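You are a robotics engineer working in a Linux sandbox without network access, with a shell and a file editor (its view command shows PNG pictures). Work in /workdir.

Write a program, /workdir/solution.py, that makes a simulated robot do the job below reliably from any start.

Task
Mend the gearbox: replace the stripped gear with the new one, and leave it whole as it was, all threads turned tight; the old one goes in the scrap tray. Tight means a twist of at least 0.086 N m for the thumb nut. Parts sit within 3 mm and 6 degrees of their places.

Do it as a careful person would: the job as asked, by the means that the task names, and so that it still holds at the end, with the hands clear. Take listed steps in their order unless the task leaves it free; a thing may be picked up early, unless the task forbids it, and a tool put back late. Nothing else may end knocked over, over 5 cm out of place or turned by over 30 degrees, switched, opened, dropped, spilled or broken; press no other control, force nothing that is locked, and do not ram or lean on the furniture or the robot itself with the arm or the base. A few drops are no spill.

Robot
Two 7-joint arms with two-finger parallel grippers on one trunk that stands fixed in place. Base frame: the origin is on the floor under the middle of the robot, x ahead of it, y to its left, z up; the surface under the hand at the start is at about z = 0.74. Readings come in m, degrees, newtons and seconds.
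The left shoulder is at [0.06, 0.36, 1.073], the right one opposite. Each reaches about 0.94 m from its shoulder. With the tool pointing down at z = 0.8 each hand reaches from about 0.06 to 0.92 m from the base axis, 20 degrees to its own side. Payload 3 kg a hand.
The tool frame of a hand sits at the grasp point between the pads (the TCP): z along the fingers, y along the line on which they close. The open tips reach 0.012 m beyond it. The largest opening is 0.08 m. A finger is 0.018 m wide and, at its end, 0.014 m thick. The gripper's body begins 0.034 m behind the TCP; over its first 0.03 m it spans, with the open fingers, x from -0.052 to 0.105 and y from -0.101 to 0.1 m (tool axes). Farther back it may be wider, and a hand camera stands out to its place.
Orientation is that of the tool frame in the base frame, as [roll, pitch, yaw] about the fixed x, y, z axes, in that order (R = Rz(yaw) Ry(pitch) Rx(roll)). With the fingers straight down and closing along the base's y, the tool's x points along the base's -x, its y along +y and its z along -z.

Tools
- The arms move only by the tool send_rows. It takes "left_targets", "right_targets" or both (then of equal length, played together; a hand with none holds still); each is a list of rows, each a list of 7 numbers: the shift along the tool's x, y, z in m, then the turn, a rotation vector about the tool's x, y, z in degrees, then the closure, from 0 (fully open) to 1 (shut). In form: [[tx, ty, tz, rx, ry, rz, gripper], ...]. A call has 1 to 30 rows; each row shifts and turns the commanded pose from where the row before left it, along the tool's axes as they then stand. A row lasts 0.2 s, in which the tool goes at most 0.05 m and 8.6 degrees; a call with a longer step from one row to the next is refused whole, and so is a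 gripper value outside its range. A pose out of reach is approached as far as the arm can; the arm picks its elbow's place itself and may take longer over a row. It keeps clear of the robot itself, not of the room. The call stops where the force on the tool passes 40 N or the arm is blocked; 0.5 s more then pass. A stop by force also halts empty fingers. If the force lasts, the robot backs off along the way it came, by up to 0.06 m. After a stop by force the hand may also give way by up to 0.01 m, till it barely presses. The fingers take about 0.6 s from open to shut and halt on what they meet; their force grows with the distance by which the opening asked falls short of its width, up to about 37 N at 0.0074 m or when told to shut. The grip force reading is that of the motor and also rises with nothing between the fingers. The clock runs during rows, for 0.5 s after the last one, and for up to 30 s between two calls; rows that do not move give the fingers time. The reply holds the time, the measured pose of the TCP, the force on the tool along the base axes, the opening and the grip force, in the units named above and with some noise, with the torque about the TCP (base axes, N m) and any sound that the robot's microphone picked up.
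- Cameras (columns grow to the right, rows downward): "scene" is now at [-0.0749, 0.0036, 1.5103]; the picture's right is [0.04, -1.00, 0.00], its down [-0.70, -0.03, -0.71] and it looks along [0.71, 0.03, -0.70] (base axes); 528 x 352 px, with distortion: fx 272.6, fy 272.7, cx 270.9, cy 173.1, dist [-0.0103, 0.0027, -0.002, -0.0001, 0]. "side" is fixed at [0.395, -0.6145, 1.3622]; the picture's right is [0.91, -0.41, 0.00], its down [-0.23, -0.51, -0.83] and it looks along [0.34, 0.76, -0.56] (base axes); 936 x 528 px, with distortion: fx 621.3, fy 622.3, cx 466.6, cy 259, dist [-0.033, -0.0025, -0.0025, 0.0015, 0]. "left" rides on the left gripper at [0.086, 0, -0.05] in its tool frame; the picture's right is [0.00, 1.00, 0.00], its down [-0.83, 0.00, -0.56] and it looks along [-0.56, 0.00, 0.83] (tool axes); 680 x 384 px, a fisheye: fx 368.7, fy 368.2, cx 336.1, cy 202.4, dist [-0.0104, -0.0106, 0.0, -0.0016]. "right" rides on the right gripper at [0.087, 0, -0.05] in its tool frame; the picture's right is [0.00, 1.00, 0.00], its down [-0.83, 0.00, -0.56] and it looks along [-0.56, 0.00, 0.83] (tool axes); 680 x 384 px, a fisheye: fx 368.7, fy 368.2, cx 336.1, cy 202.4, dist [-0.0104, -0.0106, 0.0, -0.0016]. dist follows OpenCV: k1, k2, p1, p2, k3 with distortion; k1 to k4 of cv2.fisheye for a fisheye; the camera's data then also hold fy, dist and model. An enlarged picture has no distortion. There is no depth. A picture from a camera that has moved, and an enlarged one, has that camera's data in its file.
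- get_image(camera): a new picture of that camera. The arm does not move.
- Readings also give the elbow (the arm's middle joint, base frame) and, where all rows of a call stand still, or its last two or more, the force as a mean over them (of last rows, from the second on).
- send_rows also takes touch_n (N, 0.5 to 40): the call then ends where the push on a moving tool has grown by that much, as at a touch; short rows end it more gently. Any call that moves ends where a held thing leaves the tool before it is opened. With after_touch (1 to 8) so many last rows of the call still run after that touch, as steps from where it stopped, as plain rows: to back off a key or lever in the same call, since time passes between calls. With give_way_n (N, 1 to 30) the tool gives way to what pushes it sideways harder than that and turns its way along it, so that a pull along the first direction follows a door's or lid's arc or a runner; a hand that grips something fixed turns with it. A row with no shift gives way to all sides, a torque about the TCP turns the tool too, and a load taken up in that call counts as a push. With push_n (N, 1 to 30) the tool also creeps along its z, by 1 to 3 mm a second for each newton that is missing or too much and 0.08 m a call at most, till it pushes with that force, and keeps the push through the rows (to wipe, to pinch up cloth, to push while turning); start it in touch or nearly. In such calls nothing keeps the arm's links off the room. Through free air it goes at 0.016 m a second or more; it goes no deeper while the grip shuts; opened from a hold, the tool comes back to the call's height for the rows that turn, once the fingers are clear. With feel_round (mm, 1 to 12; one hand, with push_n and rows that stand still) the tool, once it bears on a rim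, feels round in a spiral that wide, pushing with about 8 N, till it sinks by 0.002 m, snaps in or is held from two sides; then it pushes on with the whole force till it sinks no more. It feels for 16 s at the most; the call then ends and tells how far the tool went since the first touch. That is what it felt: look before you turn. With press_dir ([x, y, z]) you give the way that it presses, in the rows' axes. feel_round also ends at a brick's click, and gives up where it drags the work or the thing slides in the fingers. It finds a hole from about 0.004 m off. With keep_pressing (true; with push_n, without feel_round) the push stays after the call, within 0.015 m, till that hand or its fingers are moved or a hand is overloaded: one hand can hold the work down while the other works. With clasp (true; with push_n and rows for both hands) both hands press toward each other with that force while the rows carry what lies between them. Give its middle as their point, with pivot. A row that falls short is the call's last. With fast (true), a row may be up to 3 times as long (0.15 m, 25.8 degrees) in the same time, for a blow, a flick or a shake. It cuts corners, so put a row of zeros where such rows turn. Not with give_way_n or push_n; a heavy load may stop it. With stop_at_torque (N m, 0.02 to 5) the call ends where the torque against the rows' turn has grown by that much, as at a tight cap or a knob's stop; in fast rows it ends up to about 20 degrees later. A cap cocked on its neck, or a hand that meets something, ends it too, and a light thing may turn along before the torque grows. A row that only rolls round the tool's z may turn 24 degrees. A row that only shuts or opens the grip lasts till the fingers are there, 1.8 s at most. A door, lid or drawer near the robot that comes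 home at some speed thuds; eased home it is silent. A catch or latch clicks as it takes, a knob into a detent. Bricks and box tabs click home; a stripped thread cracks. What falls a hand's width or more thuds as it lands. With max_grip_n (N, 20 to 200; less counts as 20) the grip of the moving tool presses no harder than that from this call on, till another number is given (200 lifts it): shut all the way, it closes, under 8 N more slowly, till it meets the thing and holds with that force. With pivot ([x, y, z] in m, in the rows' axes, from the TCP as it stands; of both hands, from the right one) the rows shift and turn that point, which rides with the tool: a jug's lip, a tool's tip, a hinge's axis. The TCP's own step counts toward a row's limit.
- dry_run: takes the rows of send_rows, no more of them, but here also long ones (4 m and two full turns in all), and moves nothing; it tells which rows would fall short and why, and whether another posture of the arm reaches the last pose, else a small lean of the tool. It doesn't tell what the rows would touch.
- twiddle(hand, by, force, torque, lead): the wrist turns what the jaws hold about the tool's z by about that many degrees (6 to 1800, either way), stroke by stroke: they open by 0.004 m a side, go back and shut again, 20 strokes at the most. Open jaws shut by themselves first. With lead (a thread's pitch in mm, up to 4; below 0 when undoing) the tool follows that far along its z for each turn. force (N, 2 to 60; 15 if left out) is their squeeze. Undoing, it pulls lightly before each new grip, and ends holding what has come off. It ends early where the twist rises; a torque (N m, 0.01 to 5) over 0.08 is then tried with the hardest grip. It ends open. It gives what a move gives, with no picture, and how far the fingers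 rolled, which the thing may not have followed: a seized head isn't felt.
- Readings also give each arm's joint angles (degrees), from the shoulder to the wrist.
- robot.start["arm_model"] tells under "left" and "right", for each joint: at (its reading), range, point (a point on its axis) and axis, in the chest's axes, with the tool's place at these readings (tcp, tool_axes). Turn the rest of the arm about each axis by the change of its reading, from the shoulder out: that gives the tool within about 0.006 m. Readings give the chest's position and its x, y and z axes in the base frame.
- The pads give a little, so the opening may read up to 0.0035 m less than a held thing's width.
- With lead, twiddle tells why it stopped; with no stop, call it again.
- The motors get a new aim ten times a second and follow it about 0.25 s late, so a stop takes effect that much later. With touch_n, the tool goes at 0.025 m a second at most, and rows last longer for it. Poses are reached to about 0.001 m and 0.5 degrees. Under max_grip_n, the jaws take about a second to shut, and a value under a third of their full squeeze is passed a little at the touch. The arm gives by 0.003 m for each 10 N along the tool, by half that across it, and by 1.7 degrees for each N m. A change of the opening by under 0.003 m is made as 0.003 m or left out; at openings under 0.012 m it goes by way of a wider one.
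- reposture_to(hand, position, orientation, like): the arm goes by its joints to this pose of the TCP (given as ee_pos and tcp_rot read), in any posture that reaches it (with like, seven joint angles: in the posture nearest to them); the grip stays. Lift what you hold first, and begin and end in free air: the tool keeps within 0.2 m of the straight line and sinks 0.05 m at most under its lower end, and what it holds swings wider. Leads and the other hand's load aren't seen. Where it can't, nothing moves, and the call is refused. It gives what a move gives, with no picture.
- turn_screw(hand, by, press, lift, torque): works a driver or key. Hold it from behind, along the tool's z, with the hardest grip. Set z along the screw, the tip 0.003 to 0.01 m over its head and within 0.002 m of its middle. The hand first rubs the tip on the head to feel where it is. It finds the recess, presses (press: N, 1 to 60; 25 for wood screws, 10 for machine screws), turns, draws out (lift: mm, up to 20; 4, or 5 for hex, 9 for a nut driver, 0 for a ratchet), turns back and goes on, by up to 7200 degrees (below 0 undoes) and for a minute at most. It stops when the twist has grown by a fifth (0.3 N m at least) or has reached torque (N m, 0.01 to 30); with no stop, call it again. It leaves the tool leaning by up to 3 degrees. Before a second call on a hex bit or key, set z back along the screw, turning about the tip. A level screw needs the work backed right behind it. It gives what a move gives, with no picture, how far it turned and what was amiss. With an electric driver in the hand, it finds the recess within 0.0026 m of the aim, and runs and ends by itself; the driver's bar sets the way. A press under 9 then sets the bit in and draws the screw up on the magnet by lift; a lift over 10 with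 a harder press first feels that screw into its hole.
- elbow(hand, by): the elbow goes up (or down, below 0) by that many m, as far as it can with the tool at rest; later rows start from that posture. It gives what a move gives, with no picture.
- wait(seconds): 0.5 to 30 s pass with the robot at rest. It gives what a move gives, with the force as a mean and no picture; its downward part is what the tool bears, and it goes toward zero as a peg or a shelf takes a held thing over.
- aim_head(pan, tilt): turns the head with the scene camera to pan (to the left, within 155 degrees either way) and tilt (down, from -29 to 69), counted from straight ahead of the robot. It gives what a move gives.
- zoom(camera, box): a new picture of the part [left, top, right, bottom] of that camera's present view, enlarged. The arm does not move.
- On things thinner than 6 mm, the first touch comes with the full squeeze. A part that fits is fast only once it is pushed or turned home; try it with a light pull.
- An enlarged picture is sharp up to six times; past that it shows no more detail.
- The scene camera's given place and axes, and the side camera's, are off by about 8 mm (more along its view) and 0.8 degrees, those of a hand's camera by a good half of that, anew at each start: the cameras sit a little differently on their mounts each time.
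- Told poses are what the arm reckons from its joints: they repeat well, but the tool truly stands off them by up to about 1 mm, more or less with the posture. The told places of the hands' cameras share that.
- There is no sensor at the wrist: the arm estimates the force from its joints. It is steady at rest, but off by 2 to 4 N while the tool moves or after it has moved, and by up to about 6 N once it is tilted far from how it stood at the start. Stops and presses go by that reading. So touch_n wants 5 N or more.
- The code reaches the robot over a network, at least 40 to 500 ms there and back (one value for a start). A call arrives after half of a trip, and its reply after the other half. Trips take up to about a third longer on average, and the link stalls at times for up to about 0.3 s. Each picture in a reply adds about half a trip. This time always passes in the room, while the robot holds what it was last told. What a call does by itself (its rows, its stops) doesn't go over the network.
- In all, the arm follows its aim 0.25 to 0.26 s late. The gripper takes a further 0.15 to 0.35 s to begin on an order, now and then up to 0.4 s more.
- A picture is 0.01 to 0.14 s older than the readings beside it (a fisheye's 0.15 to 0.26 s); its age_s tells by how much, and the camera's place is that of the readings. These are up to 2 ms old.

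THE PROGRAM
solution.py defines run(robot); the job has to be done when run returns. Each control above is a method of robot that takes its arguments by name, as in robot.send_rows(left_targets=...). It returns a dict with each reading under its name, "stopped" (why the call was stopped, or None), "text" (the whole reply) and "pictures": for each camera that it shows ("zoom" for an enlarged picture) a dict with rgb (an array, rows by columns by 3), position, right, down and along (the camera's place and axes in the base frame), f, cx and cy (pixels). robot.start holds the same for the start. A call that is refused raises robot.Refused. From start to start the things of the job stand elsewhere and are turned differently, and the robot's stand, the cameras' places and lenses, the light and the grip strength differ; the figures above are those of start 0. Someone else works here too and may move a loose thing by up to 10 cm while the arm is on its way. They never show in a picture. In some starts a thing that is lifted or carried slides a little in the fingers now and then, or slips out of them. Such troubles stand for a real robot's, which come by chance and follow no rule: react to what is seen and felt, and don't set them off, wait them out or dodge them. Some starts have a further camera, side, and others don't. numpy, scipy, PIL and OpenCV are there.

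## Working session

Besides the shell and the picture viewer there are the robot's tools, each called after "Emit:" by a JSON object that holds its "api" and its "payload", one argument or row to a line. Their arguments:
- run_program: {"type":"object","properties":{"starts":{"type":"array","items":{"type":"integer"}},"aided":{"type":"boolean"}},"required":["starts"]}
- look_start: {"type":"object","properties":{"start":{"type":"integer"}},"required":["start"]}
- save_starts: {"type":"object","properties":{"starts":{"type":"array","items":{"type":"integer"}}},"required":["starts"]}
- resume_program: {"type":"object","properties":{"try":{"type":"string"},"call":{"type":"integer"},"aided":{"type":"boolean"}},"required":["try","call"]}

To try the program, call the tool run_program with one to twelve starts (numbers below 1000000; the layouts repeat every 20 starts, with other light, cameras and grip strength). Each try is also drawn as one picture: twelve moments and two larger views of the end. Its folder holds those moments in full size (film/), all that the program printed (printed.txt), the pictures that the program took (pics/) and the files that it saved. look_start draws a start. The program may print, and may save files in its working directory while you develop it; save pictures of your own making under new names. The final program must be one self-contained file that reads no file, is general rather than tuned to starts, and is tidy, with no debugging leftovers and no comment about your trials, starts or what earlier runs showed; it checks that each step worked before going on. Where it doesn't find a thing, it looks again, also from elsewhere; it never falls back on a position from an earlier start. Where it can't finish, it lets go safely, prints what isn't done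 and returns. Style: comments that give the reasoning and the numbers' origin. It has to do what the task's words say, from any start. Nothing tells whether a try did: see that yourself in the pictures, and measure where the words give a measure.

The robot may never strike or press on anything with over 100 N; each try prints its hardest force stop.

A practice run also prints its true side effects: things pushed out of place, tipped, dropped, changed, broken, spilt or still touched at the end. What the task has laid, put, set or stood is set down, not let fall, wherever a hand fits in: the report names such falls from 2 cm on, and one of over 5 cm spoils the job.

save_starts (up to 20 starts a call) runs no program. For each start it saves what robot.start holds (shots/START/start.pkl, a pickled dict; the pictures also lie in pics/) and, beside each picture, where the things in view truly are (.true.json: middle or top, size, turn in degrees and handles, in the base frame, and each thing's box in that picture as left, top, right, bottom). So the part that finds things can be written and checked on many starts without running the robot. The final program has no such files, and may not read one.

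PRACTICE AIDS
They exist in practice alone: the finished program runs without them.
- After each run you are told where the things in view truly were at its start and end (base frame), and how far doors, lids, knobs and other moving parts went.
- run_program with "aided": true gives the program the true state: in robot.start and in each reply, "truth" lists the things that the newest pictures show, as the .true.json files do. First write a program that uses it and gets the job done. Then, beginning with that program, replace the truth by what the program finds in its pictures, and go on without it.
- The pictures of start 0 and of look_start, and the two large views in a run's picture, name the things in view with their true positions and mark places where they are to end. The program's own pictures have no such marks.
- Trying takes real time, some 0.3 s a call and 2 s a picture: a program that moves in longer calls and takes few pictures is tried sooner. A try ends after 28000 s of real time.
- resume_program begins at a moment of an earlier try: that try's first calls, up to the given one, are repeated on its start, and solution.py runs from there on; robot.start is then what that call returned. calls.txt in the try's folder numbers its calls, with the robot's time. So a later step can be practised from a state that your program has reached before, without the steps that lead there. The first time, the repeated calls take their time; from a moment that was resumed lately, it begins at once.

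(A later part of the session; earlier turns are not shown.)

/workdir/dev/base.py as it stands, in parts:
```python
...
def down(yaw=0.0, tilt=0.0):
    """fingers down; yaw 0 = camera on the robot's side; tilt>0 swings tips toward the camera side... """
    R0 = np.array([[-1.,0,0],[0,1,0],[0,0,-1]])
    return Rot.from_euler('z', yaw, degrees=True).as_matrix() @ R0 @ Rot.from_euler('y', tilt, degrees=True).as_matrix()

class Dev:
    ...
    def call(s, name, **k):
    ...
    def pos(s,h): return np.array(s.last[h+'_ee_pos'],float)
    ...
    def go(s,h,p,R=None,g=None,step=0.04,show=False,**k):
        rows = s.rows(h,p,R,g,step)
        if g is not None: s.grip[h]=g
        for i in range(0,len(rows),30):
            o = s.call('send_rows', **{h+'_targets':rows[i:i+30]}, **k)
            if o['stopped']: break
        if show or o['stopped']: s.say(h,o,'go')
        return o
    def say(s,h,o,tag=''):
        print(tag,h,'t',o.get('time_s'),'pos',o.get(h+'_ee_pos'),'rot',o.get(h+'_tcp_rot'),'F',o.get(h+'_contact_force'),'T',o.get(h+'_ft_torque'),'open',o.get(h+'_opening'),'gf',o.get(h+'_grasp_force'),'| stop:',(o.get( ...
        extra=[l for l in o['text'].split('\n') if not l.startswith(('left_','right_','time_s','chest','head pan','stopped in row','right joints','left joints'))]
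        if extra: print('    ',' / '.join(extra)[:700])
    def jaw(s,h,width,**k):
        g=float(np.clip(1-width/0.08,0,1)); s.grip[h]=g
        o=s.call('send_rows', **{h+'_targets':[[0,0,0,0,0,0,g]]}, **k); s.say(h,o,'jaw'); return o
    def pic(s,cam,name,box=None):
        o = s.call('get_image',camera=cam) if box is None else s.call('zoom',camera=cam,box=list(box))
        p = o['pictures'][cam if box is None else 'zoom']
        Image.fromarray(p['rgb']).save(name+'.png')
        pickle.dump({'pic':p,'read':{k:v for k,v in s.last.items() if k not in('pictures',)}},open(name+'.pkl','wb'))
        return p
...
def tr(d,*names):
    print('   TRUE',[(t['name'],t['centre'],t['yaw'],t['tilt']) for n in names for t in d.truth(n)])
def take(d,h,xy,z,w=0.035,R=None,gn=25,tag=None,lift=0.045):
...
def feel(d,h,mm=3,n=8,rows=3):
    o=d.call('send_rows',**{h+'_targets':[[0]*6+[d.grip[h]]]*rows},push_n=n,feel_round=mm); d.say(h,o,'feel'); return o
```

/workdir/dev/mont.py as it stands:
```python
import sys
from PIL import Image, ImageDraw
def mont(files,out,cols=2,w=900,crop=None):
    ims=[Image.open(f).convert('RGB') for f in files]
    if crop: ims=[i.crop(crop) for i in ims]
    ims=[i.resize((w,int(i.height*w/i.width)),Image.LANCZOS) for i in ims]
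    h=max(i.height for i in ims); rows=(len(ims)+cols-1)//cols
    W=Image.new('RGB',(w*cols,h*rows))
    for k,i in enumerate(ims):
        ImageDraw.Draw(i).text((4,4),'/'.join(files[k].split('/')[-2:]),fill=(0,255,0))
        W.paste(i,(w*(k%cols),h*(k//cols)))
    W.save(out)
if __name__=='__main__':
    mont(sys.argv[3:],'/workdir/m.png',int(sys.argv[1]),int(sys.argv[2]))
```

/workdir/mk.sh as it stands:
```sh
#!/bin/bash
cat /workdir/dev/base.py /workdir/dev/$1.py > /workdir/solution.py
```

Emit:
{"api": "resume_program", "payload": {
  "try": "007_start0",
  "call": 160,
  "aided": true
}}

```text
start 0: the program ran to its end; ended at 405 s after 20 calls; force stops 0; side effects: none; picture: runs/008_start0/film.png
truly, at the start (base frame, m): new gear middle [0.648, 0.153, 0.754], turned 41.0 degrees; gearbox cover middle [0.692, 0.004, 0.829], turned -90.0 degrees; thumb nut middle [0.692, 0.057, 0.852], turned -90.0 degrees; thumb nut middle [0.692, -0.049, 0.852], turned -90.0 degrees; scrap tray top [0.644, -0.179, 0.744], turned 100.0 degrees; scrap tray middle [0.644, -0.179, 0.751], turned -80.0 degrees; spot lamp middle [0.592, 0.49, 0.765], turned -90.0 degrees; model jerry can middle [0.659, 0.494, 0.772], turned -90.0 degrees; inner ring middle [0.68, -0.306, 0.753], turned -90.0 degrees; spot lamp middle [0.592, 0.54, 0.765], turned -90.0 degrees; rear rim half middle [0.68, -0.399, 0.773], turned -90.0 degrees; model jerry can middle [0.659, 0.562, 0.772], turned -90.0 degrees; cooler lid middle [0.737, 0.515, 0.755], turned -90.0 degrees
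truly, at the end (base frame, m): new gear middle [0.692, 0.013, 0.819], turned 41.0 degrees; output gear middle [0.692, -0.017, 0.823], turned -90.0 degrees; brass spacer middle [0.42, -0.12, 0.745], turned -90.0 degrees; gearbox cover middle [0.501, 0.03, 0.757], turned -90.0 degrees; thumb nut middle [0.52, -0.12, 0.746], turned -135.0 degrees; thumb nut middle [0.47, -0.119, 0.746], turned 180.0 degrees; stripped gear middle [0.644, -0.179, 0.758], turned -90.0 degrees; scrap tray top [0.644, -0.179, 0.744], turned 100.0 degrees; scrap tray middle [0.644, -0.179, 0.751], turned -80.0 degrees; gearbox leaflet middle [1.011, -0.041, 0.873], turned -93.0 degrees; inner ring middle [0.68, -0.306, 0.753], turned -90.0 degrees; spot lamp middle [0.592, 0.49, 0.765], turned -90.0 degrees; crawler tyre middle [0.81, -0.351, 0.76], turned -90.0 degrees; spot lamp middle [0.592, 0.54, 0.765], turned -90.0 degrees; model jerry can middle [0.659, 0.494, 0.772], turned -90.0 degrees; spot lamp middle [0.592, 0.59, 0.765], turned -90.0 degrees
feel right t 371.2 pos [0.6917, 0.0129, 0.833] rot [180.0, -0.2, -90.1] F [-0.7, -1.3, 1.6] T [0.21, -0.06, 0.01] open 0.0136 gf 23.4 | stop: stopped in row 3 (right hand): it sank and bears again, or i
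     the right tool went since the first touch: [-0.0009, -0.0004, -0.0286]
   TRUE [('new gear', [0.692, 0.013, 0.819], 41.0, 0)]
   TRUE [('new gear', [0.692, 0.013, 0.819], 41.0, 0)]
jaw right t 373.7 pos [0.6916, 0.0132, 0.833] rot [180.0, -0.2, -90.1] F [-0.2, -1.0, 0.7] T [0.21, -0.05, 0.0] open 0.0347 gf 0.0 | stop: 
   TRUE [('new gear', [0.692, 0.013, 0.819], 41.0, 0)]
go right t 381.9 pos [0.4705, -0.1894, 0.7607] rot [-179.8, 0.0, -90.0] F [-0.8, 0.5, 1.0] T [0.05, -0.24, 0.17] open 0.0347 gf 0.1 | stop: 
jaw right t 384.5 pos [0.4704, -0.1894, 0.7609] rot [-179.8, 0.0, -90.0] F [-0.6, 0.6, 0.8] T [0.02, -0.23, 0.18] open 0.0146 gf 20.5 | stop: 
go right t 387.5 pos [0.4692, -0.1898, 0.8055] rot [-179.8, 0.0, -90.0] F [0.1, -0.1, -1.2] T [0.04, -0.05, -0.17] open 0.0146 gf 20.2 | stop: 
   TRUE [('output gear', [0.469, -0.19, 0.793], -90.0, 0)]
go right t 393.0 pos [0.6929, -0.0169, 0.8677] rot [-179.7, 0.0, -90.0] F [0.1, -1.0, 0.8] T [0.25, 0.04, 0.14] open 0.0146 gf 20.4 | stop: 
go right t 396.9 pos [0.6922, -0.0169, 0.8433] rot [-179.8, 0.0, -90.1] F [-0.6, 0.3, -0.7] T [0.15, -0.1, 0.06] open 0.0146 gf 20.2 | stop: stopped in row 15 (right hand): the force on the tool change
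   TRUE [('output gear', [0.692, -0.017, 0.831], -90.0, 0)]
   TRUE [('output gear', [0.692, -0.017, 0.831], -90.0, 0)]
go right t 400.2 pos [0.692, -0.017, 0.8358] rot [-179.8, 0.0, -90.1] F [-1.2, 0.0, 0.8] T [0.09, -0.14, 0.11] open 0.0146 gf 20.5 | stop: stopped in row 6 (right hand): the force on the tool changed
jaw right t 401.9 pos [0.693, -0.0178, 0.8357] rot [-179.8, 0.0, -90.1] F [-0.6, 0.5, 1.0] T [-0.14, -0.01, -0.09] open 0.0347 gf 0.1 | stop: 
   TRUE [('new gear', [0.692, 0.013, 0.819], 41.0, 0), ('output gear', [0.692, -0.017, 0.823], -90.0, 0)]
```

```bash
cd /workdir/runs/008_start0; cut -c1-450 printed.txt;  python3 ../../dev/mont.py 3 500 f0.png f1.png f2.png f3.png f4.png
```

```text
feel right t 371.2 pos [0.6917, 0.0129, 0.833] rot [180.0, -0.2, -90.1] F [-0.7, -1.3, 1.6] T [0.21, -0.06, 0.01] open 0.0136 gf 23.4 | stop: stopped in row 3 (right hand): it sank and bears again, or i
     the right tool went since the first touch: [-0.0009, -0.0004, -0.0286]
   TRUE [('new gear', [0.692, 0.013, 0.819], 41.0, 0)]
   TRUE [('new gear', [0.692, 0.013, 0.819], 41.0, 0)]
jaw right t 373.7 pos [0.6916, 0.0132, 0.833] rot [180.0, -0.2, -90.1] F [-0.2, -1.0, 0.7] T [0.21, -0.05, 0.0] open 0.0347 gf 0.0 | stop: 
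   TRUE [('new gear', [0.692, 0.013, 0.819], 41.0, 0)]
go right t 381.9 pos [0.4705, -0.1894, 0.7607] rot [-179.8, 0.0, -90.0] F [-0.8, 0.5, 1.0] T [0.05, -0.24, 0.17] open 0.0347 gf 0.1 | stop: 
jaw right t 384.5 pos [0.4704, -0.1894, 0.7609] rot [-179.8, 0.0, -90.0] F [-0.6, 0.6, 0.8] T [0.02, -0.23, 0.18] open 0.0146 gf 20.5 | stop: 
go right t 387.5 pos [0.4692, -0.1898, 0.8055] rot [-179.8, 0.0, -90.0] F [0.1, -0.1, -1.2] T [0.04, -0.05, -0.17] open 0.0146 gf 20.2 | stop: 
   TRUE [('output gear', [0.469, -0.19, 0.793], -90.0, 0)]
go right t 393.0 pos [0.6929, -0.0169, 0.8677] rot [-179.7, 0.0, -90.0] F [0.1, -1.0, 0.8] T [0.25, 0.04, 0.14] open 0.0146 gf 20.4 | stop: 
go right t 396.9 pos [0.6922, -0.0169, 0.8433] rot [-179.8, 0.0, -90.1] F [-0.6, 0.3, -0.7] T [0.15, -0.1, 0.06] open 0.0146 gf 20.2 | stop: stopped in row 15 (right hand): the force on the tool change
   TRUE [('output gear', [0.692, -0.017, 0.831], -90.0, 0)]
   TRUE [('output gear', [0.692, -0.017, 0.831], -90.0, 0)]
go right t 400.2 pos [0.692, -0.017, 0.8358] rot [-179.8, 0.0, -90.1] F [-1.2, 0.0, 0.8] T [0.09, -0.14, 0.11] open 0.0146 gf 20.5 | stop: stopped in row 6 (right hand): the force on the tool changed
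jaw right t 401.9 pos [0.693, -0.0178, 0.8357] rot [-179.8, 0.0, -90.1] F [-0.6, 0.5, 1.0] T [-0.14, -0.01, -0.09] open 0.0347 gf 0.1 | stop: 
   TRUE [('new gear', [0.692, 0.013, 0.819], 41.0, 0), ('output gear', [0.692, -0.017, 0.823], -90.0, 0)]
```

View /workdir/m.png

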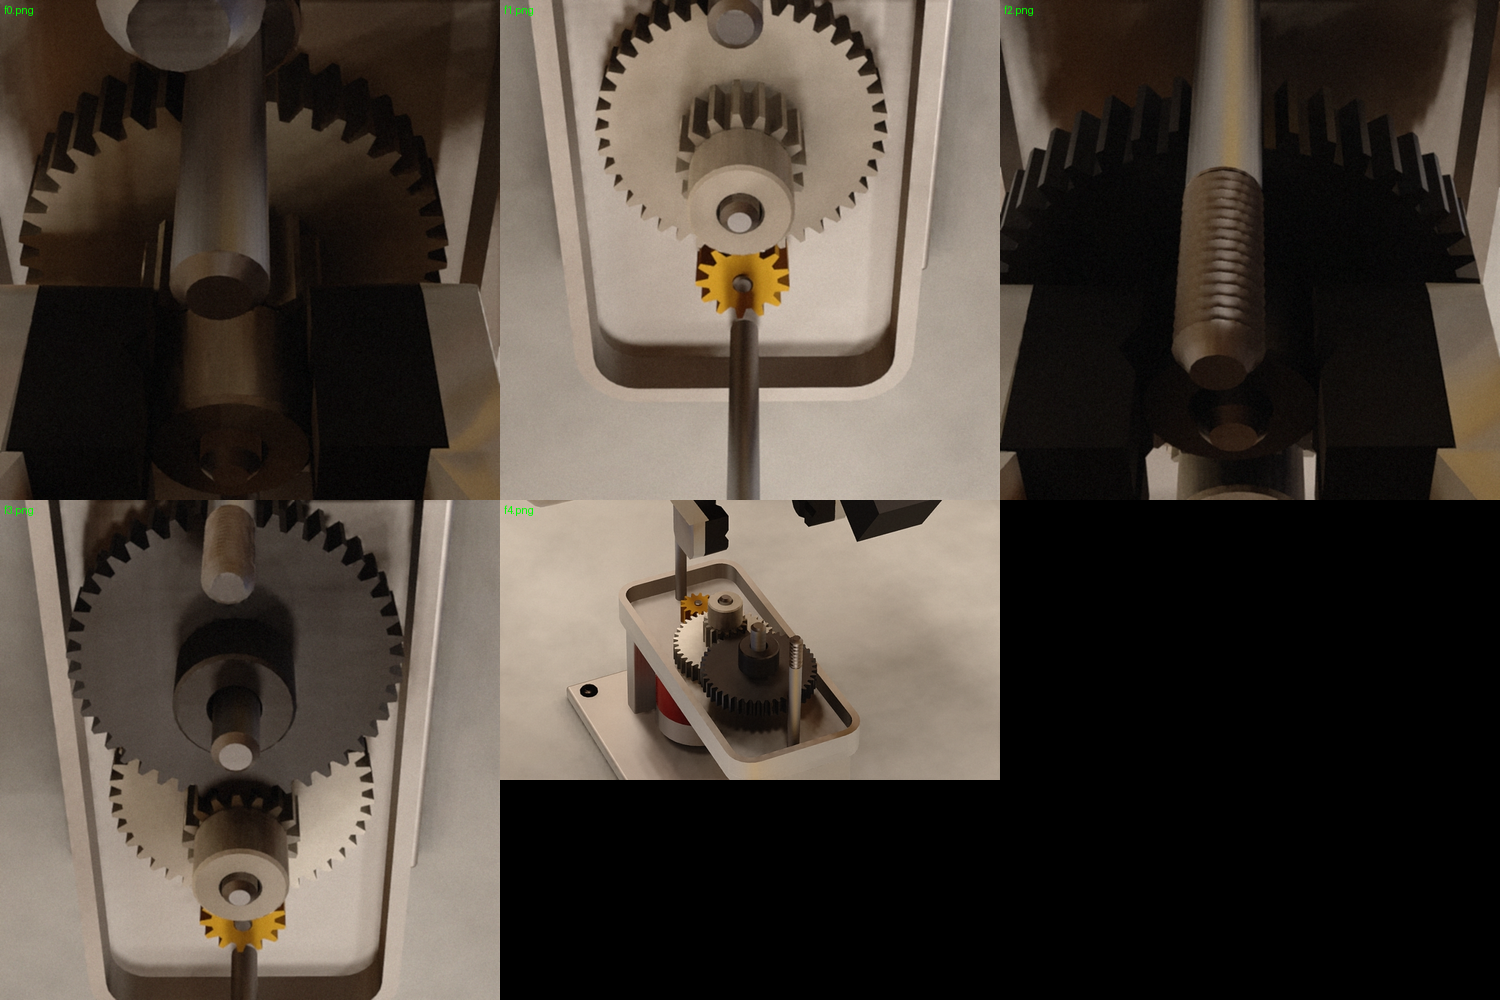

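```bash
cd /workdir; cat > dev/e8.py <<'E'
def run(robot):
    d=Dev(robot); h='right'
    take(d,h,[0.42,-0.12],0.7535); tr(d,'brass spacer')
    d.go(h,[0.42,-0.12,0.92]); d.go(h,[0.692,-0.017,0.92]); d.go(h,[0.693,-0.0155,0.858],show=True)
    feel(d,h); tr(d,'brass spacer')
    p=d.pos(h)
    d.jaw(h,0.035)
    d.go(h,[*p[:2],0.90]); tr(d,'brass spacer')
    take(d,h,[0.501,0.03],0.766,w=0.08,gn=30); tr(d,'gearbox cover')
    d.go(h,[0.501,0.03,0.92]); d.go(h,[0.692,0.004,0.92]); d.go(h,[0.693,0.005,0.86],step=0.01,touch_n=8,show=True)
    d.pic(h,'g0',[256,110,416,270]); tr(d,'gearbox cover')
    d.go(h,[0.693,0.005,0.835],step=0.003,touch_n=6,show=True); tr(d,'gearbox cover')
    if d.pos(h)[2]>0.84: feel(d,h)
    d.pic(h,'g1',[256,110,416,270]); tr(d,'gearbox cover')
    p=d.pos(h)
    d.jaw(h,0.08)
    d.go(h,[*p[:2],0.90]); tr(d,'gearbox cover')
    take(d,h,[0.52,-0.12],0.7535); tr(d,'thumb nut')
    d.go(h,[0.52,-0.12,0.92]); d.go(h,[0.692,0.057,0.92],down(150)); d.go(h,[0.692,0.057,0.90],down(230)); d.go(h,[0.693,0.0575,0.875],show=True)
    d.go(h,[0.693,0.0575,0.86],step=0.002,touch_n=5,show=True); tr(d,'thumb nut')
    d.pic(h,'g2',[256,224,416,384])
    feel(d,h,mm=2.5); tr(d,'thumb nut')
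    d.pic(h,'g3',[256,224,416,384])
    for k in range(3):
        o=d.call('send_rows',right_targets=[[0,0,0,0,0,24,1.0]]*4,push_n=4); d.say(h,o,'turn'); tr(d,'thumb nut')
    d.pic(h,'g4',[256,224,416,384])
E
./mk.sh e8; tail -1 runs/008_start0/calls.txt
```

```text
180 404.6 s zoom
```

Emit:
{"api": "resume_program", "payload": {
  "try": "008_start0",
  "call": 180,
  "aided": true
}}

```text
start 0: the program ran to its end; ended at 510 s after 42 calls; force stops 0; side effects: gb nut1 is still touched; picture: runs/009_start0/film.png
truly, at the start (base frame, m): new gear middle [0.648, 0.153, 0.754], turned 41.0 degrees; gearbox cover middle [0.692, 0.004, 0.829], turned -90.0 degrees; thumb nut middle [0.692, 0.057, 0.852], turned -90.0 degrees; thumb nut middle [0.692, -0.049, 0.852], turned -90.0 degrees; scrap tray top [0.644, -0.179, 0.744], turned 100.0 degrees; scrap tray middle [0.644, -0.179, 0.751], turned -80.0 degrees; spot lamp middle [0.592, 0.49, 0.765], turned -90.0 degrees; model jerry can middle [0.659, 0.494, 0.772], turned -90.0 degrees; inner ring middle [0.68, -0.306, 0.753], turned -90.0 degrees; spot lamp middle [0.592, 0.54, 0.765], turned -90.0 degrees; rear rim half middle [0.68, -0.399, 0.773], turned -90.0 degrees; model jerry can middle [0.659, 0.562, 0.772], turned -90.0 degrees; cooler lid middle [0.737, 0.515, 0.755], turned -90.0 degrees
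truly, at the end (base frame, m): new gear middle [0.692, 0.013, 0.819], turned 41.0 degrees; output gear middle [0.692, -0.017, 0.823], turned -90.0 degrees; brass spacer middle [0.692, -0.017, 0.837], turned -90.0 degrees; gearbox cover middle [0.692, 0.005, 0.829], turned -89.0 degrees; thumb nut middle [0.692, 0.057, 0.856], turned 77.0 degrees; thumb nut middle [0.47, -0.119, 0.746], turned 180.0 degrees; stripped gear middle [0.644, -0.179, 0.758], turned -90.0 degrees; scrap tray top [0.644, -0.179, 0.744], turned 100.0 degrees; scrap tray middle [0.644, -0.179, 0.751], turned -80.0 degrees; gearbox leaflet middle [1.011, -0.041, 0.873], turned -93.0 degrees; spot lamp middle [0.592, 0.49, 0.765], turned -90.0 degrees; inner ring middle [0.68, -0.306, 0.753], turned -90.0 degrees; spot lamp middle [0.592, 0.54, 0.765], turned -90.0 degrees; model jerry can middle [0.659, 0.494, 0.772], turned -90.0 degrees; spot lamp middle [0.592, 0.59, 0.765], turned -90.0 degrees; model jerry can middle [0.659, 0.562, 0.772], turned -90.0 degrees
: 
     the right tool went since the first touch: [-0.0008, 0.0001, -0.0018]
   TRUE [('gearbox cover', [0.692, 0.005, 0.829], -89.0, 0)]
jaw right t 471.8 pos [0.6916, 0.0041, 0.8432] rot [-180.0, 0.0, -88.0] F [-1.7, -0.8, -1.5] T [0.13, -0.33, 0.05] open 0.0797 gf 0.1 | stop: 
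   TRUE [('gearbox cover', [0.692, 0.005, 0.829], -89.0, 0)]
go right t 479.1 pos [0.5224, -0.1208, 0.7523] rot [179.9, 0.1, -89.0] F [-1.6, -0.8, 0.4] T [0.24, -0.22, 0.12] open 0.0347 gf 0.0 | stop: stopped in row 4 (right hand): the force on the tool changed
jaw right t 481.2 pos [0.5224, -0.1209, 0.7523] rot [179.9, 0.2, -89.1] F [-1.3, -1.2, 0.3] T [0.29, -0.19, 0.13] open 0.018 gf 22.0 | stop: 
go right t 484.2 pos [0.5198, -0.1194, 0.7989] rot [179.9, 0.2, -89.0] F [-0.5, -0.2, -0.9] T [0.03, -0.01, -0.09] open 0.018 gf 21.2 | stop: 
   TRUE [('thumb nut', [0.52, -0.118, 0.793], -134.0, 0), ('thumb nut', [0.47, -0.119, 0.746], 180.0, 0)]
go right t 493.1 pos [0.6915, 0.0586, 0.8748] rot [179.9, 0.2, 50.4] F [-0.8, -1.5, 0.0] T [0.26, -0.13, -0.06] open 0.018 gf 20.8 | stop: 
go right t 495.6 pos [0.6926, 0.0587, 0.8629] rot [179.9, 0.1, 50.4] F [-1.1, 0.2, 1.8] T [0.03, -0.1, 0.1] open 0.018 gf 21.1 | stop: stopped in row 8 (right hand): the force on the tool changed
   TRUE [('thumb nut', [0.692, 0.057, 0.857], 5.0, 0), ('thumb nut', [0.47, -0.119, 0.746], 180.0, 0)]
feel right t 501.7 pos [0.6929, 0.059, 0.8625] rot [-180.0, 0.2, 50.4] F [-1.1, 0.2, 1.8] T [-0.1, -0.12, 0.08] open 0.018 gf 21.8 | stop: stopped in row 3 (right hand): it sank and bears again, or i
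     the right tool went since the first touch: [0.0003, 0.0003, -0.0003]
   TRUE [('thumb nut', [0.692, 0.057, 0.857], 5.0, 0), ('thumb nut', [0.47, -0.119, 0.746], 180.0, 0)]
turn right t 504.7 pos [0.6932, 0.0562, 0.8623] rot [179.6, -0.1, -46.2] F [-4.8, -7.1, 5.2] T [-0.04, -0.06, -0.01] open 0.018 gf 22.0 | stop: 
   TRUE [('thumb nut', [0.692, 0.057, 0.857], -91.0, 0), ('thumb nut', [0.47, -0.119, 0.746], 180.0, 0)]
turn right t 506.9 pos [0.6907, 0.0565, 0.8621] rot [-179.9, -0.8, -142.0] F [-11.8, -8.5, 3.6] T [0.05, -0.04, 0.04] open 0.0183 gf 22.1 | stop: 
   TRUE [('thumb nut', [0.692, 0.057, 0.856], 173.0, 0), ('thumb nut', [0.47, -0.119, 0.746], 180.0, 0)]
turn right t 509.0 pos [0.6912, 0.0586, 0.8617] rot [-179.7, 0.1, 121.9] F [-6.7, -4.1, 3.4] T [0.14, 0.07, -0.01] open 0.018 gf 21.6 | stop: 
   TRUE [('thumb nut', [0.692, 0.057, 0.856], 77.0, 0), ('thumb nut', [0.47, -0.119, 0.746], 180.0, 0)]
```

```bash
cd /workdir/runs/009_start0; cut -c1-350 printed.txt | head -24;  python3 ../../dev/mont.py 3 500 g0.png g1.png g2.png g3.png g4.png
```

```text
go right t 410.0 pos [0.4204, -0.1201, 0.7534] rot [-179.8, 0.0, -90.1] F [-1.4, -0.8, 0.4] T [0.08, -0.21, 0.1] open 0.0353 gf 0.0 | stop: 
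jaw right t 412.9 pos [0.4204, -0.1201, 0.7534] rot [-179.8, 0.0, -90.1] F [-1.8, -1.1, 0.3] T [0.12, -0.25, 0.11] open 0.0127 gf 19.8 | stop: 
go right t 415.6 pos [0.4209, -0.1209, 0.798] rot [-179.8, 0.0, -90.1] F [-1.0, -0.2, -1.0] T [0.06, -0.23, -0.12] open 0.0127 gf 19.4 | stop: 
   TRUE [('brass spacer', [0.421, -0.121, 0.79], -90.0, 0)]
go right t 421.6 pos [0.6935, -0.0147, 0.8579] rot [-179.8, 0.0, -90.0] F [-1.5, -0.8, -0.1] T [0.04, -0.19, -0.01] open 0.0127 gf 19.8 | stop: 
feel right t 427.4 pos [0.6923, -0.0169, 0.8446] rot [-180.0, 0.2, -90.1] F [-2.2, 0.0, 2.3] T [0.18, -0.21, 0.03] open 0.0127 gf 19.5 | stop: stopped in row 3 (right hand): it sank and bears again, or i
     the right tool went since the first touch: [-0.0018, -0.0023, -0.0104]
   TRUE [('brass spacer', [0.692, -0.017, 0.837], -90.0, 0)]
jaw right t 428.9 pos [0.6923, -0.0169, 0.8446] rot [-180.0, 0.2, -90.1] F [-1.7, -0.3, 1.5] T [0.14, -0.22, 0.03] open 0.0347 gf 0.1 | stop: 
   TRUE [('brass spacer', [0.692, -0.017, 0.837], -90.0, 0)]
go right t 435.9 pos [0.5012, 0.0296, 0.766] rot [-180.0, 0.3, -90.1] F [-0.4, 0.2, 0.3] T [0.06, -0.09, 0.13] open 0.0797 gf 0.0 | stop: 
jaw right t 438.0 pos [0.5005, 0.0295, 0.7665] rot [180.0, -0.2, -90.1] F [0.8, -0.5, 0.0] T [0.12, 0.06, 0.04] open 0.0555 gf 28.1 | stop: 
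go right t 441.1 pos [0.5009, 0.03, 0.8113] rot [-179.9, -0.2, -90.1] F [-1.3, -0.2, -0.1] T [0.05, -0.28, -0.1] open 0.0555 gf 28.8 | stop: 
   TRUE [('gearbox cover', [0.501, 0.031, 0.802], -90.0, 0)]
go right t 448.2 pos [0.6923, 0.0041, 0.8594] rot [179.9, 0.1, -90.0] F [0.0, -1.4, 0.7] T [0.05, -0.05, 0.11] open 0.0555 gf 28.1 | stop: 
   TRUE [('gearbox cover', [0.692, 0.005, 0.843], -90.0, 0)]
go right t 451.5 pos [0.6926, 0.0043, 0.8451] rot [180.0, 0.1, -90.0] F [-1.2, 0.1, 0.0] T [0.01, -0.28, 0.05] open 0.0555 gf 28.1 | stop: stopped in row 8 (right hand): the force on the tool changed
   TRUE [('gearbox cover', [0.693, 0.005, 0.829], -90.0, 0)]
feel right t 469.1 pos [0.6917, 0.0042, 0.8434] rot [179.9, 0.1, -88.0] F [-3.0, -6.4, 3.8] T [0.3, -0.6, -0.62] open 0.0555 gf 28.6 | stop: 
     the right tool went since the first touch: [-0.0008, 0.0001, -0.0018]
   TRUE [('gearbox cover', [0.692, 0.005, 0.829], -89.0, 0)]
jaw right t 471.8 pos [0.6916, 0.0041, 0.8432] rot [-180.0, 0.0, -88.0] F [-1.7, -0.8, -1.5] T [0.13, -0.33, 0.05] open 0.0797 gf 0.1 | stop: 
   TRUE [('gearbox cover', [0.692, 0.005, 0.829], -89.0, 0)]
go right t 479.1 pos [0.5224, -0.1208, 0.7523] rot [179.9, 0.1, -89.0] F [-1.6, -0.8, 0.4] T [0.24, -0.22, 0.12] open 0.0347 gf 0.0 | stop: stopped in row 4 (right hand): the force on the tool changed
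```

View /workdir/m.png

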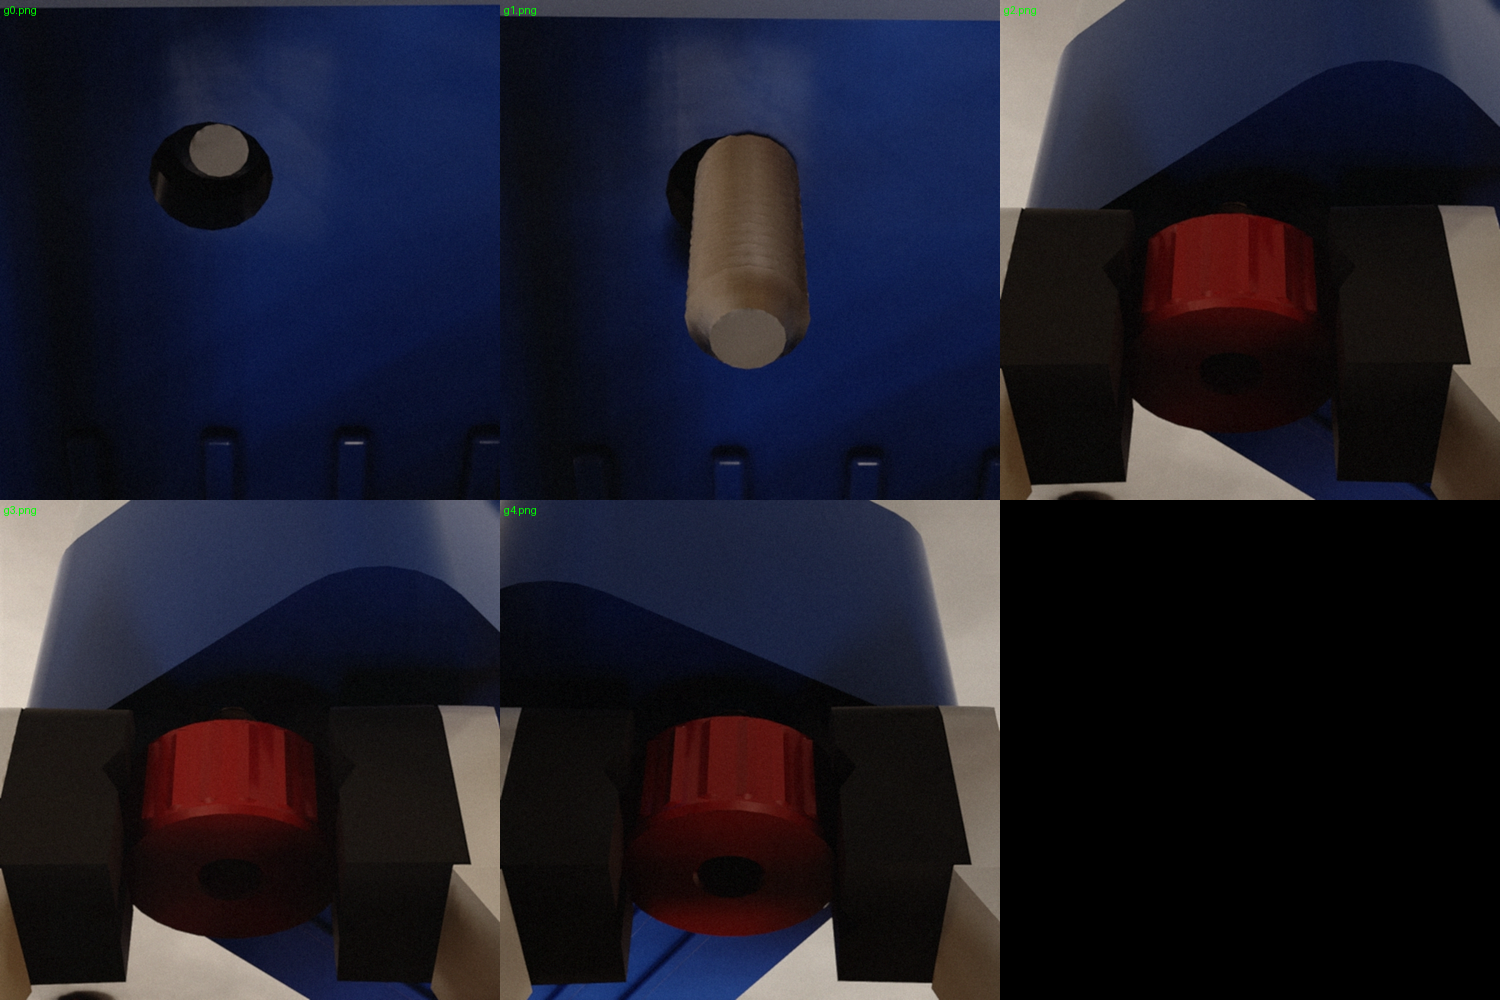

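```bash
cd /workdir; cat > dev/e9.py <<'E'
def run(robot):
    d=Dev(robot); h='right'
    g=1-0.026/0.08
    d.jaw(h,0.026)
    d.go(h,[0.692,0.057,0.8625],down(-60))
    for k in range(6):
        rows=[[0,0,0,0,0,0,g]]+[[0,0,0,0,0,-24,g]]*12
        o=d.call('send_rows',right_targets=rows)
        rows=[[0,0,0,0,0,0,1.0]]+[[0,0,0.0004*24/360,0,0,24,1.0]]*12
        o=d.call('send_rows',right_targets=rows,max_grip_n=20,stop_at_torque=0.06); d.say(h,o,'stroke'); tr(d,'thumb nut')
        if o['stopped']: print(o['stopped']); break
    d.jaw(h,0.026)
    d.go(h,[0.692,0.057,0.8595],down(30)); d.go(h,[0.692,0.057,0.8595],down(160))
    o=d.call('twiddle',hand=h,by=720,force=15,lead=0.8,torque=0.12); d.say(h,o,'tw'); tr(d,'thumb nut'); print(o['stopped'])
    o=d.call('twiddle',hand=h,by=90,force=15,lead=0.8,torque=0.12); d.say(h,o,'tw'); tr(d,'thumb nut'); print(o['stopped'])
    for t in (0.16,0.2,0.25,0.3,0.4,0.5,0.7):
        o=d.call('twiddle',hand=h,by=90,force=15,lead=0.8,torque=t); d.say(h,o,'tw%s'%t); tr(d,'thumb nut'); print(o['stopped'])
E
./mk.sh e9; tail -1 runs/009_start0/calls.txt
```

```text
222 509.5 s zoom
```

Emit:
{"api": "resume_program", "payload": {
  "try": "009_start0",
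  "call": 222,
  "aided": true
}}

```text
start 0: the program ran to its end; ended at 709 s after 16 calls; force stops 1, the hardest at 40 N; side effects: none; picture: runs/010_start0/film.png
truly, at the start (base frame, m): new gear middle [0.648, 0.153, 0.754], turned 41.0 degrees; gearbox cover middle [0.692, 0.004, 0.829], turned -90.0 degrees; thumb nut middle [0.692, 0.057, 0.852], turned -90.0 degrees; thumb nut middle [0.692, -0.049, 0.852], turned -90.0 degrees; scrap tray top [0.644, -0.179, 0.744], turned 100.0 degrees; scrap tray middle [0.644, -0.179, 0.751], turned -80.0 degrees; spot lamp middle [0.592, 0.49, 0.765], turned -90.0 degrees; model jerry can middle [0.659, 0.494, 0.772], turned -90.0 degrees; inner ring middle [0.68, -0.306, 0.753], turned -90.0 degrees; spot lamp middle [0.592, 0.54, 0.765], turned -90.0 degrees; rear rim half middle [0.68, -0.399, 0.773], turned -90.0 degrees; model jerry can middle [0.659, 0.562, 0.772], turned -90.0 degrees; cooler lid middle [0.737, 0.515, 0.755], turned -90.0 degrees
truly, at the end (base frame, m): new gear middle [0.692, 0.013, 0.819], turned 41.0 degrees; output gear middle [0.692, -0.017, 0.823], turned -90.0 degrees; brass spacer middle [0.692, -0.017, 0.837], turned -90.0 degrees; gearbox cover middle [0.692, 0.005, 0.829], turned -90.0 degrees; thumb nut middle [0.509, -0.139, 0.746], turned 32.0 degrees; thumb nut middle [0.47, -0.119, 0.746], turned 180.0 degrees; stripped gear middle [0.644, -0.179, 0.758], turned -90.0 degrees; scrap tray top [0.644, -0.179, 0.744], turned 100.0 degrees; scrap tray middle [0.644, -0.179, 0.751], turned -80.0 degrees; gearbox leaflet middle [1.011, -0.041, 0.873], turned -93.0 degrees; spot lamp middle [0.592, 0.49, 0.765], turned -90.0 degrees;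 inner ring middle [0.68, -0.306, 0.753], turned -90.0 degrees; spot lamp middle [0.592, 0.54, 0.765], turned -90.0 degrees; model jerry can middle [0.659, 0.494, 0.772], turned -90.0 degrees; spot lamp middle [0.592, 0.59, 0.765], turned -90.0 degrees; model jerry can middle [0.659, 0.562, 0.772], turned -90.0 degrees
 the hardest at 40 N / fingers rolled: 90.0 / strokes: 2
   TRUE [('thumb nut', [0.509, -0.139, 0.746], 32.0, 0), ('thumb nut', [0.47, -0.119, 0.746], 180.0, 0)]
None
tw0.16 right t 605.6 pos [0.6919, 0.0572, 0.8617] rot [180.0, -0.4, 149.0] F [-0.4, -0.1, -1.1] T [-0.03, -0.01, -0.03] open 0.0115 gf 0.1 | stop: 
     stops so far: 1, the hardest at 40 N / fingers rolled: 90.0 / strokes: 2
   TRUE [('thumb nut', [0.509, -0.139, 0.746], 32.0, 0), ('thumb nut', [0.47, -0.119, 0.746], 180.0, 0)]
None
tw0.2 right t 619.2 pos [0.6917, 0.0573, 0.8618] rot [180.0, -0.7, 119.4] F [-0.2, 0.5, 0.5] T [-0.14, 0.03, -0.05] open 0.0115 gf 0.1 | stop: 
     stops so far: 1, the hardest at 40 N / fingers rolled: 90.0 / strokes: 2
   TRUE [('thumb nut', [0.509, -0.139, 0.746], 32.0, 0), ('thumb nut', [0.47, -0.119, 0.746], 180.0, 0)]
None
tw0.25 right t 639.9 pos [0.6914, 0.0566, 0.8616] rot [179.8, -0.7, 149.4] F [0.0, 0.1, -1.6] T [0.01, 0.14, 0.12] open 0.0115 gf 0.1 | stop: 
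     stops so far: 1, the hardest at 40 N / fingers rolled: 90.0 / strokes: 2
   TRUE [('thumb nut', [0.509, -0.139, 0.746], 32.0, 0), ('thumb nut', [0.47, -0.119, 0.746], 180.0, 0)]
None
tw0.3 right t 653.3 pos [0.6919, 0.0584, 0.8635] rot [-179.9, -1.0, 119.3] F [-0.1, -1.1, -1.1] T [0.11, 0.03, -0.04] open 0.0115 gf 0.1 | stop: 
     stops so far: 1, the hardest at 40 N / fingers rolled: 90.0 / strokes: 2
   TRUE [('thumb nut', [0.509, -0.139, 0.746], 32.0, 0), ('thumb nut', [0.47, -0.119, 0.746], 180.0, 0)]
None
tw0.4 right t 674.0 pos [0.6916, 0.0585, 0.8638] rot [179.6, -0.8, 149.1] F [-0.5, -1.4, -0.5] T [0.04, -0.12, 0.01] open 0.0115 gf 0.0 | stop: 
     stops so far: 1, the hardest at 40 N / fingers rolled: 90.0 / strokes: 2
   TRUE [('thumb nut', [0.509, -0.139, 0.746], 32.0, 0), ('thumb nut', [0.47, -0.119, 0.746], 180.0, 0)]
None
tw0.5 right t 687.9 pos [0.6918, 0.0564, 0.8645] rot [180.0, -1.2, 119.0] F [-0.1, 0.4, -1.0] T [-0.08, -0.08, -0.04] open 0.0115 gf 0.0 | stop: 
     stops so far: 1, the hardest at 40 N / fingers rolled: 90.0 / strokes: 2
   TRUE [('thumb nut', [0.509, -0.139, 0.746], 32.0, 0), ('thumb nut', [0.47, -0.119, 0.746], 180.0, 0)]
None
tw0.7 right t 708.4 pos [0.6924, 0.0568, 0.8647] rot [179.2, -1.0, 148.9] F [-1.6, -0.7, -0.4] T [0.13, -0.22, 0.01] open 0.0115 gf 0.1 | stop: 
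     stops so far: 1, the hardest at 40 N / fingers rolled: 90.0 / strokes: 2
   TRUE [('thumb nut', [0.509, -0.139, 0.746], 32.0, 0), ('thumb nut', [0.47, -0.119, 0.746], 180.0, 0)]
None
```

```bash
cd /workdir/runs/010_start0; cut -c1-350 printed.txt | sed "s/, ('thumb nut', \[0.47.*//"
```

```text
jaw right t 514.2 pos [0.6917, 0.0546, 0.8709] rot [179.2, 0.4, 116.8] F [0.5, -1.1, -1.9] T [0.1, 0.08, 0.0] open 0.026 gf 0.0 | stop: 
     stops so far: 1, the hardest at 40 N
stroke right t 521.5 pos [0.6918, 0.0575, 0.861] rot [-180.0, -0.1, 45.4] F [-0.9, 0.1, -1.0] T [-0.15, 0.0, 0.02] open 0.0043 gf 20.3 | stop: stopped in row 3 (right hand): the torque grew by the amount
     stops so far: 1, the hardest at 40 N
   TRUE [('thumb nut', [0.509, -0.139, 0.746], 32.0, 0)
stopped in row 3 (right hand): the torque grew by the amount asked; the commanded pose is now the measured one
jaw right t 523.0 pos [0.6918, 0.0574, 0.861] rot [-179.9, -0.1, 45.3] F [-0.1, 0.0, -1.5] T [-0.06, 0.08, 0.0] open 0.0264 gf 0.0 | stop: 
     stops so far: 1, the hardest at 40 N
tw right t 581.6 pos [0.692, 0.0573, 0.8614] rot [179.7, 0.1, -90.8] F [1.8, -0.2, 0.2] T [-0.04, 0.13, 0.07] open 0.0115 gf 0.1 | stop: 
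     stops so far: 1, the hardest at 40 N / fingers rolled: 720.0 / strokes: 6
   TRUE [('thumb nut', [0.509, -0.139, 0.746], 32.0, 0)
None
tw right t 590.8 pos [0.6922, 0.057, 0.862] rot [-180.0, -0.1, 179.2] F [-1.2, 0.5, -1.3] T [0.02, -0.19, -0.09] open 0.0115 gf 0.0 | stop: 
     stops so far: 1, the hardest at 40 N / fingers rolled: 90.0 / strokes: 2
   TRUE [('thumb nut', [0.509, -0.139, 0.746], 32.0, 0)
None
tw0.16 right t 605.6 pos [0.6919, 0.0572, 0.8617] rot [180.0, -0.4, 149.0] F [-0.4, -0.1, -1.1] T [-0.03, -0.01, -0.03] open 0.0115 gf 0.1 | stop: 
     stops so far: 1, the hardest at 40 N / fingers rolled: 90.0 / strokes: 2
   TRUE [('thumb nut', [0.509, -0.139, 0.746], 32.0, 0)
None
tw0.2 right t 619.2 pos [0.6917, 0.0573, 0.8618] rot [180.0, -0.7, 119.4] F [-0.2, 0.5, 0.5] T [-0.14, 0.03, -0.05] open 0.0115 gf 0.1 | stop: 
     stops so far: 1, the hardest at 40 N / fingers rolled: 90.0 / strokes: 2
   TRUE [('thumb nut', [0.509, -0.139, 0.746], 32.0, 0)
None
tw0.25 right t 639.9 pos [0.6914, 0.0566, 0.8616] rot [179.8, -0.7, 149.4] F [0.0, 0.1, -1.6] T [0.01, 0.14, 0.12] open 0.0115 gf 0.1 | stop: 
     stops so far: 1, the hardest at 40 N / fingers rolled: 90.0 / strokes: 2
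   TRUE [('thumb nut', [0.509, -0.139, 0.746], 32.0, 0)
None
tw0.3 right t 653.3 pos [0.6919, 0.0584, 0.8635] rot [-179.9, -1.0, 119.3] F [-0.1, -1.1, -1.1] T [0.11, 0.03, -0.04] open 0.0115 gf 0.1 | stop: 
     stops so far: 1, the hardest at 40 N / fingers rolled: 90.0 / strokes: 2
   TRUE [('thumb nut', [0.509, -0.139, 0.746], 32.0, 0)
None
tw0.4 right t 674.0 pos [0.6916, 0.0585, 0.8638] rot [179.6, -0.8, 149.1] F [-0.5, -1.4, -0.5] T [0.04, -0.12, 0.01] open 0.0115 gf 0.0 | stop: 
     stops so far: 1, the hardest at 40 N / fingers rolled: 90.0 / strokes: 2
   TRUE [('thumb nut', [0.509, -0.139, 0.746], 32.0, 0)
None
tw0.5 right t 687.9 pos [0.6918, 0.0564, 0.8645] rot [180.0, -1.2, 119.0] F [-0.1, 0.4, -1.0] T [-0.08, -0.08, -0.04] open 0.0115 gf 0.0 | stop: 
     stops so far: 1, the hardest at 40 N / fingers rolled: 90.0 / strokes: 2
   TRUE [('thumb nut', [0.509, -0.139, 0.746], 32.0, 0)
None
tw0.7 right t 708.4 pos [0.6924, 0.0568, 0.8647] rot [179.2, -1.0, 148.9] F [-1.6, -0.7, -0.4] T [0.13, -0.22, 0.01] open 0.0115 gf 0.1 | stop: 
     stops so far: 1, the hardest at 40 N / fingers rolled: 90.0 / strokes: 2
   TRUE [('thumb nut', [0.509, -0.139, 0.746], 32.0, 0)
None
```

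View /workdir/runs/010_start0/film.png

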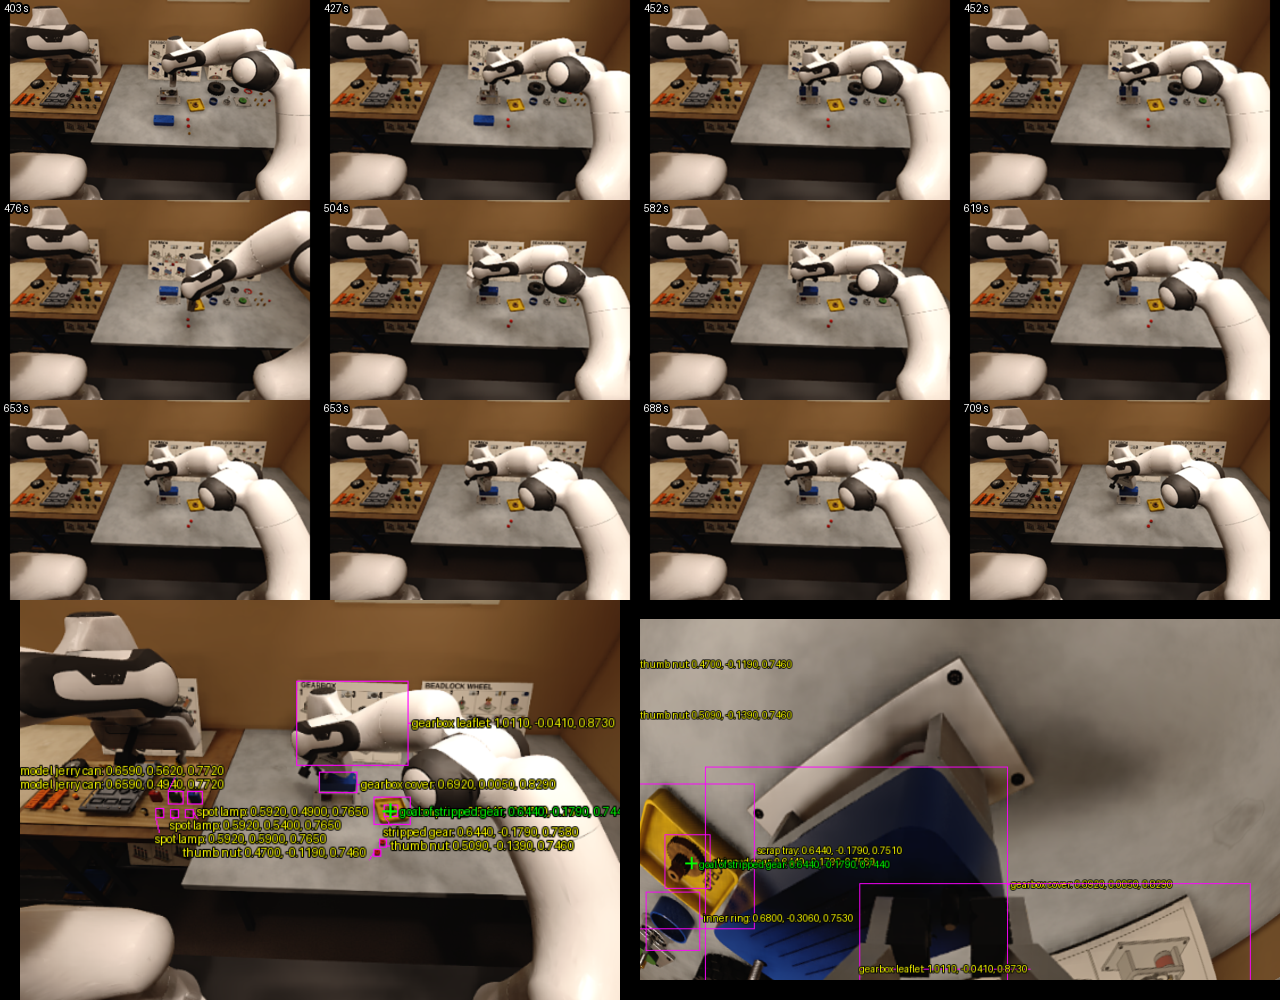

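```bash
cd /workdir/runs/; paste <(sed -n '176,226p' 009_start0/calls.txt) <(sed -n '176,226p' 010_start0/calls.txt) | awk 'NR%3==0'; ls 010_start0/film 010_start0/pics | head -30
```

```text
178 402.3 s send_rows	178 402.3 s send_rows
181 406.5 s send_rows	181 406.5 s send_rows
184 412.9 s send_rows	184 412.9 s send_rows
187 420.0 s send_rows	187 420.0 s send_rows
190 428.9 s send_rows	190 428.9 s send_rows
193 433.9 s send_rows	193 433.9 s send_rows
196 441.1 s send_rows	196 441.1 s send_rows
199 448.2 s send_rows	199 448.2 s send_rows
202 469.1 s send_rows	202 469.6 s send_rows
205 473.1 s send_rows	205 474.0 s send_rows
208 479.1 s send_rows	208 479.9 s send_rows
211 486.0 s send_rows	211 487.0 s send_rows
214 493.1 s send_rows	214 493.9 s send_rows
217 501.7 s send_rows	217 504.4 s send_rows
220 506.9 s send_rows	220 509.5 s send_rows
	223 514.2 s send_rows
	226 521.5 s send_rows
010_start0/film:
00_403s.png
01_427s.png
02_452s.png
03_452s.png
04_476s.png
05_504s.png
06_582s.png
07_619s.png
08_653s.png
09_653s.png
10_688s.png
11_709s.png

010_start0/pics:
272_zoom.json
272_zoom.png
```

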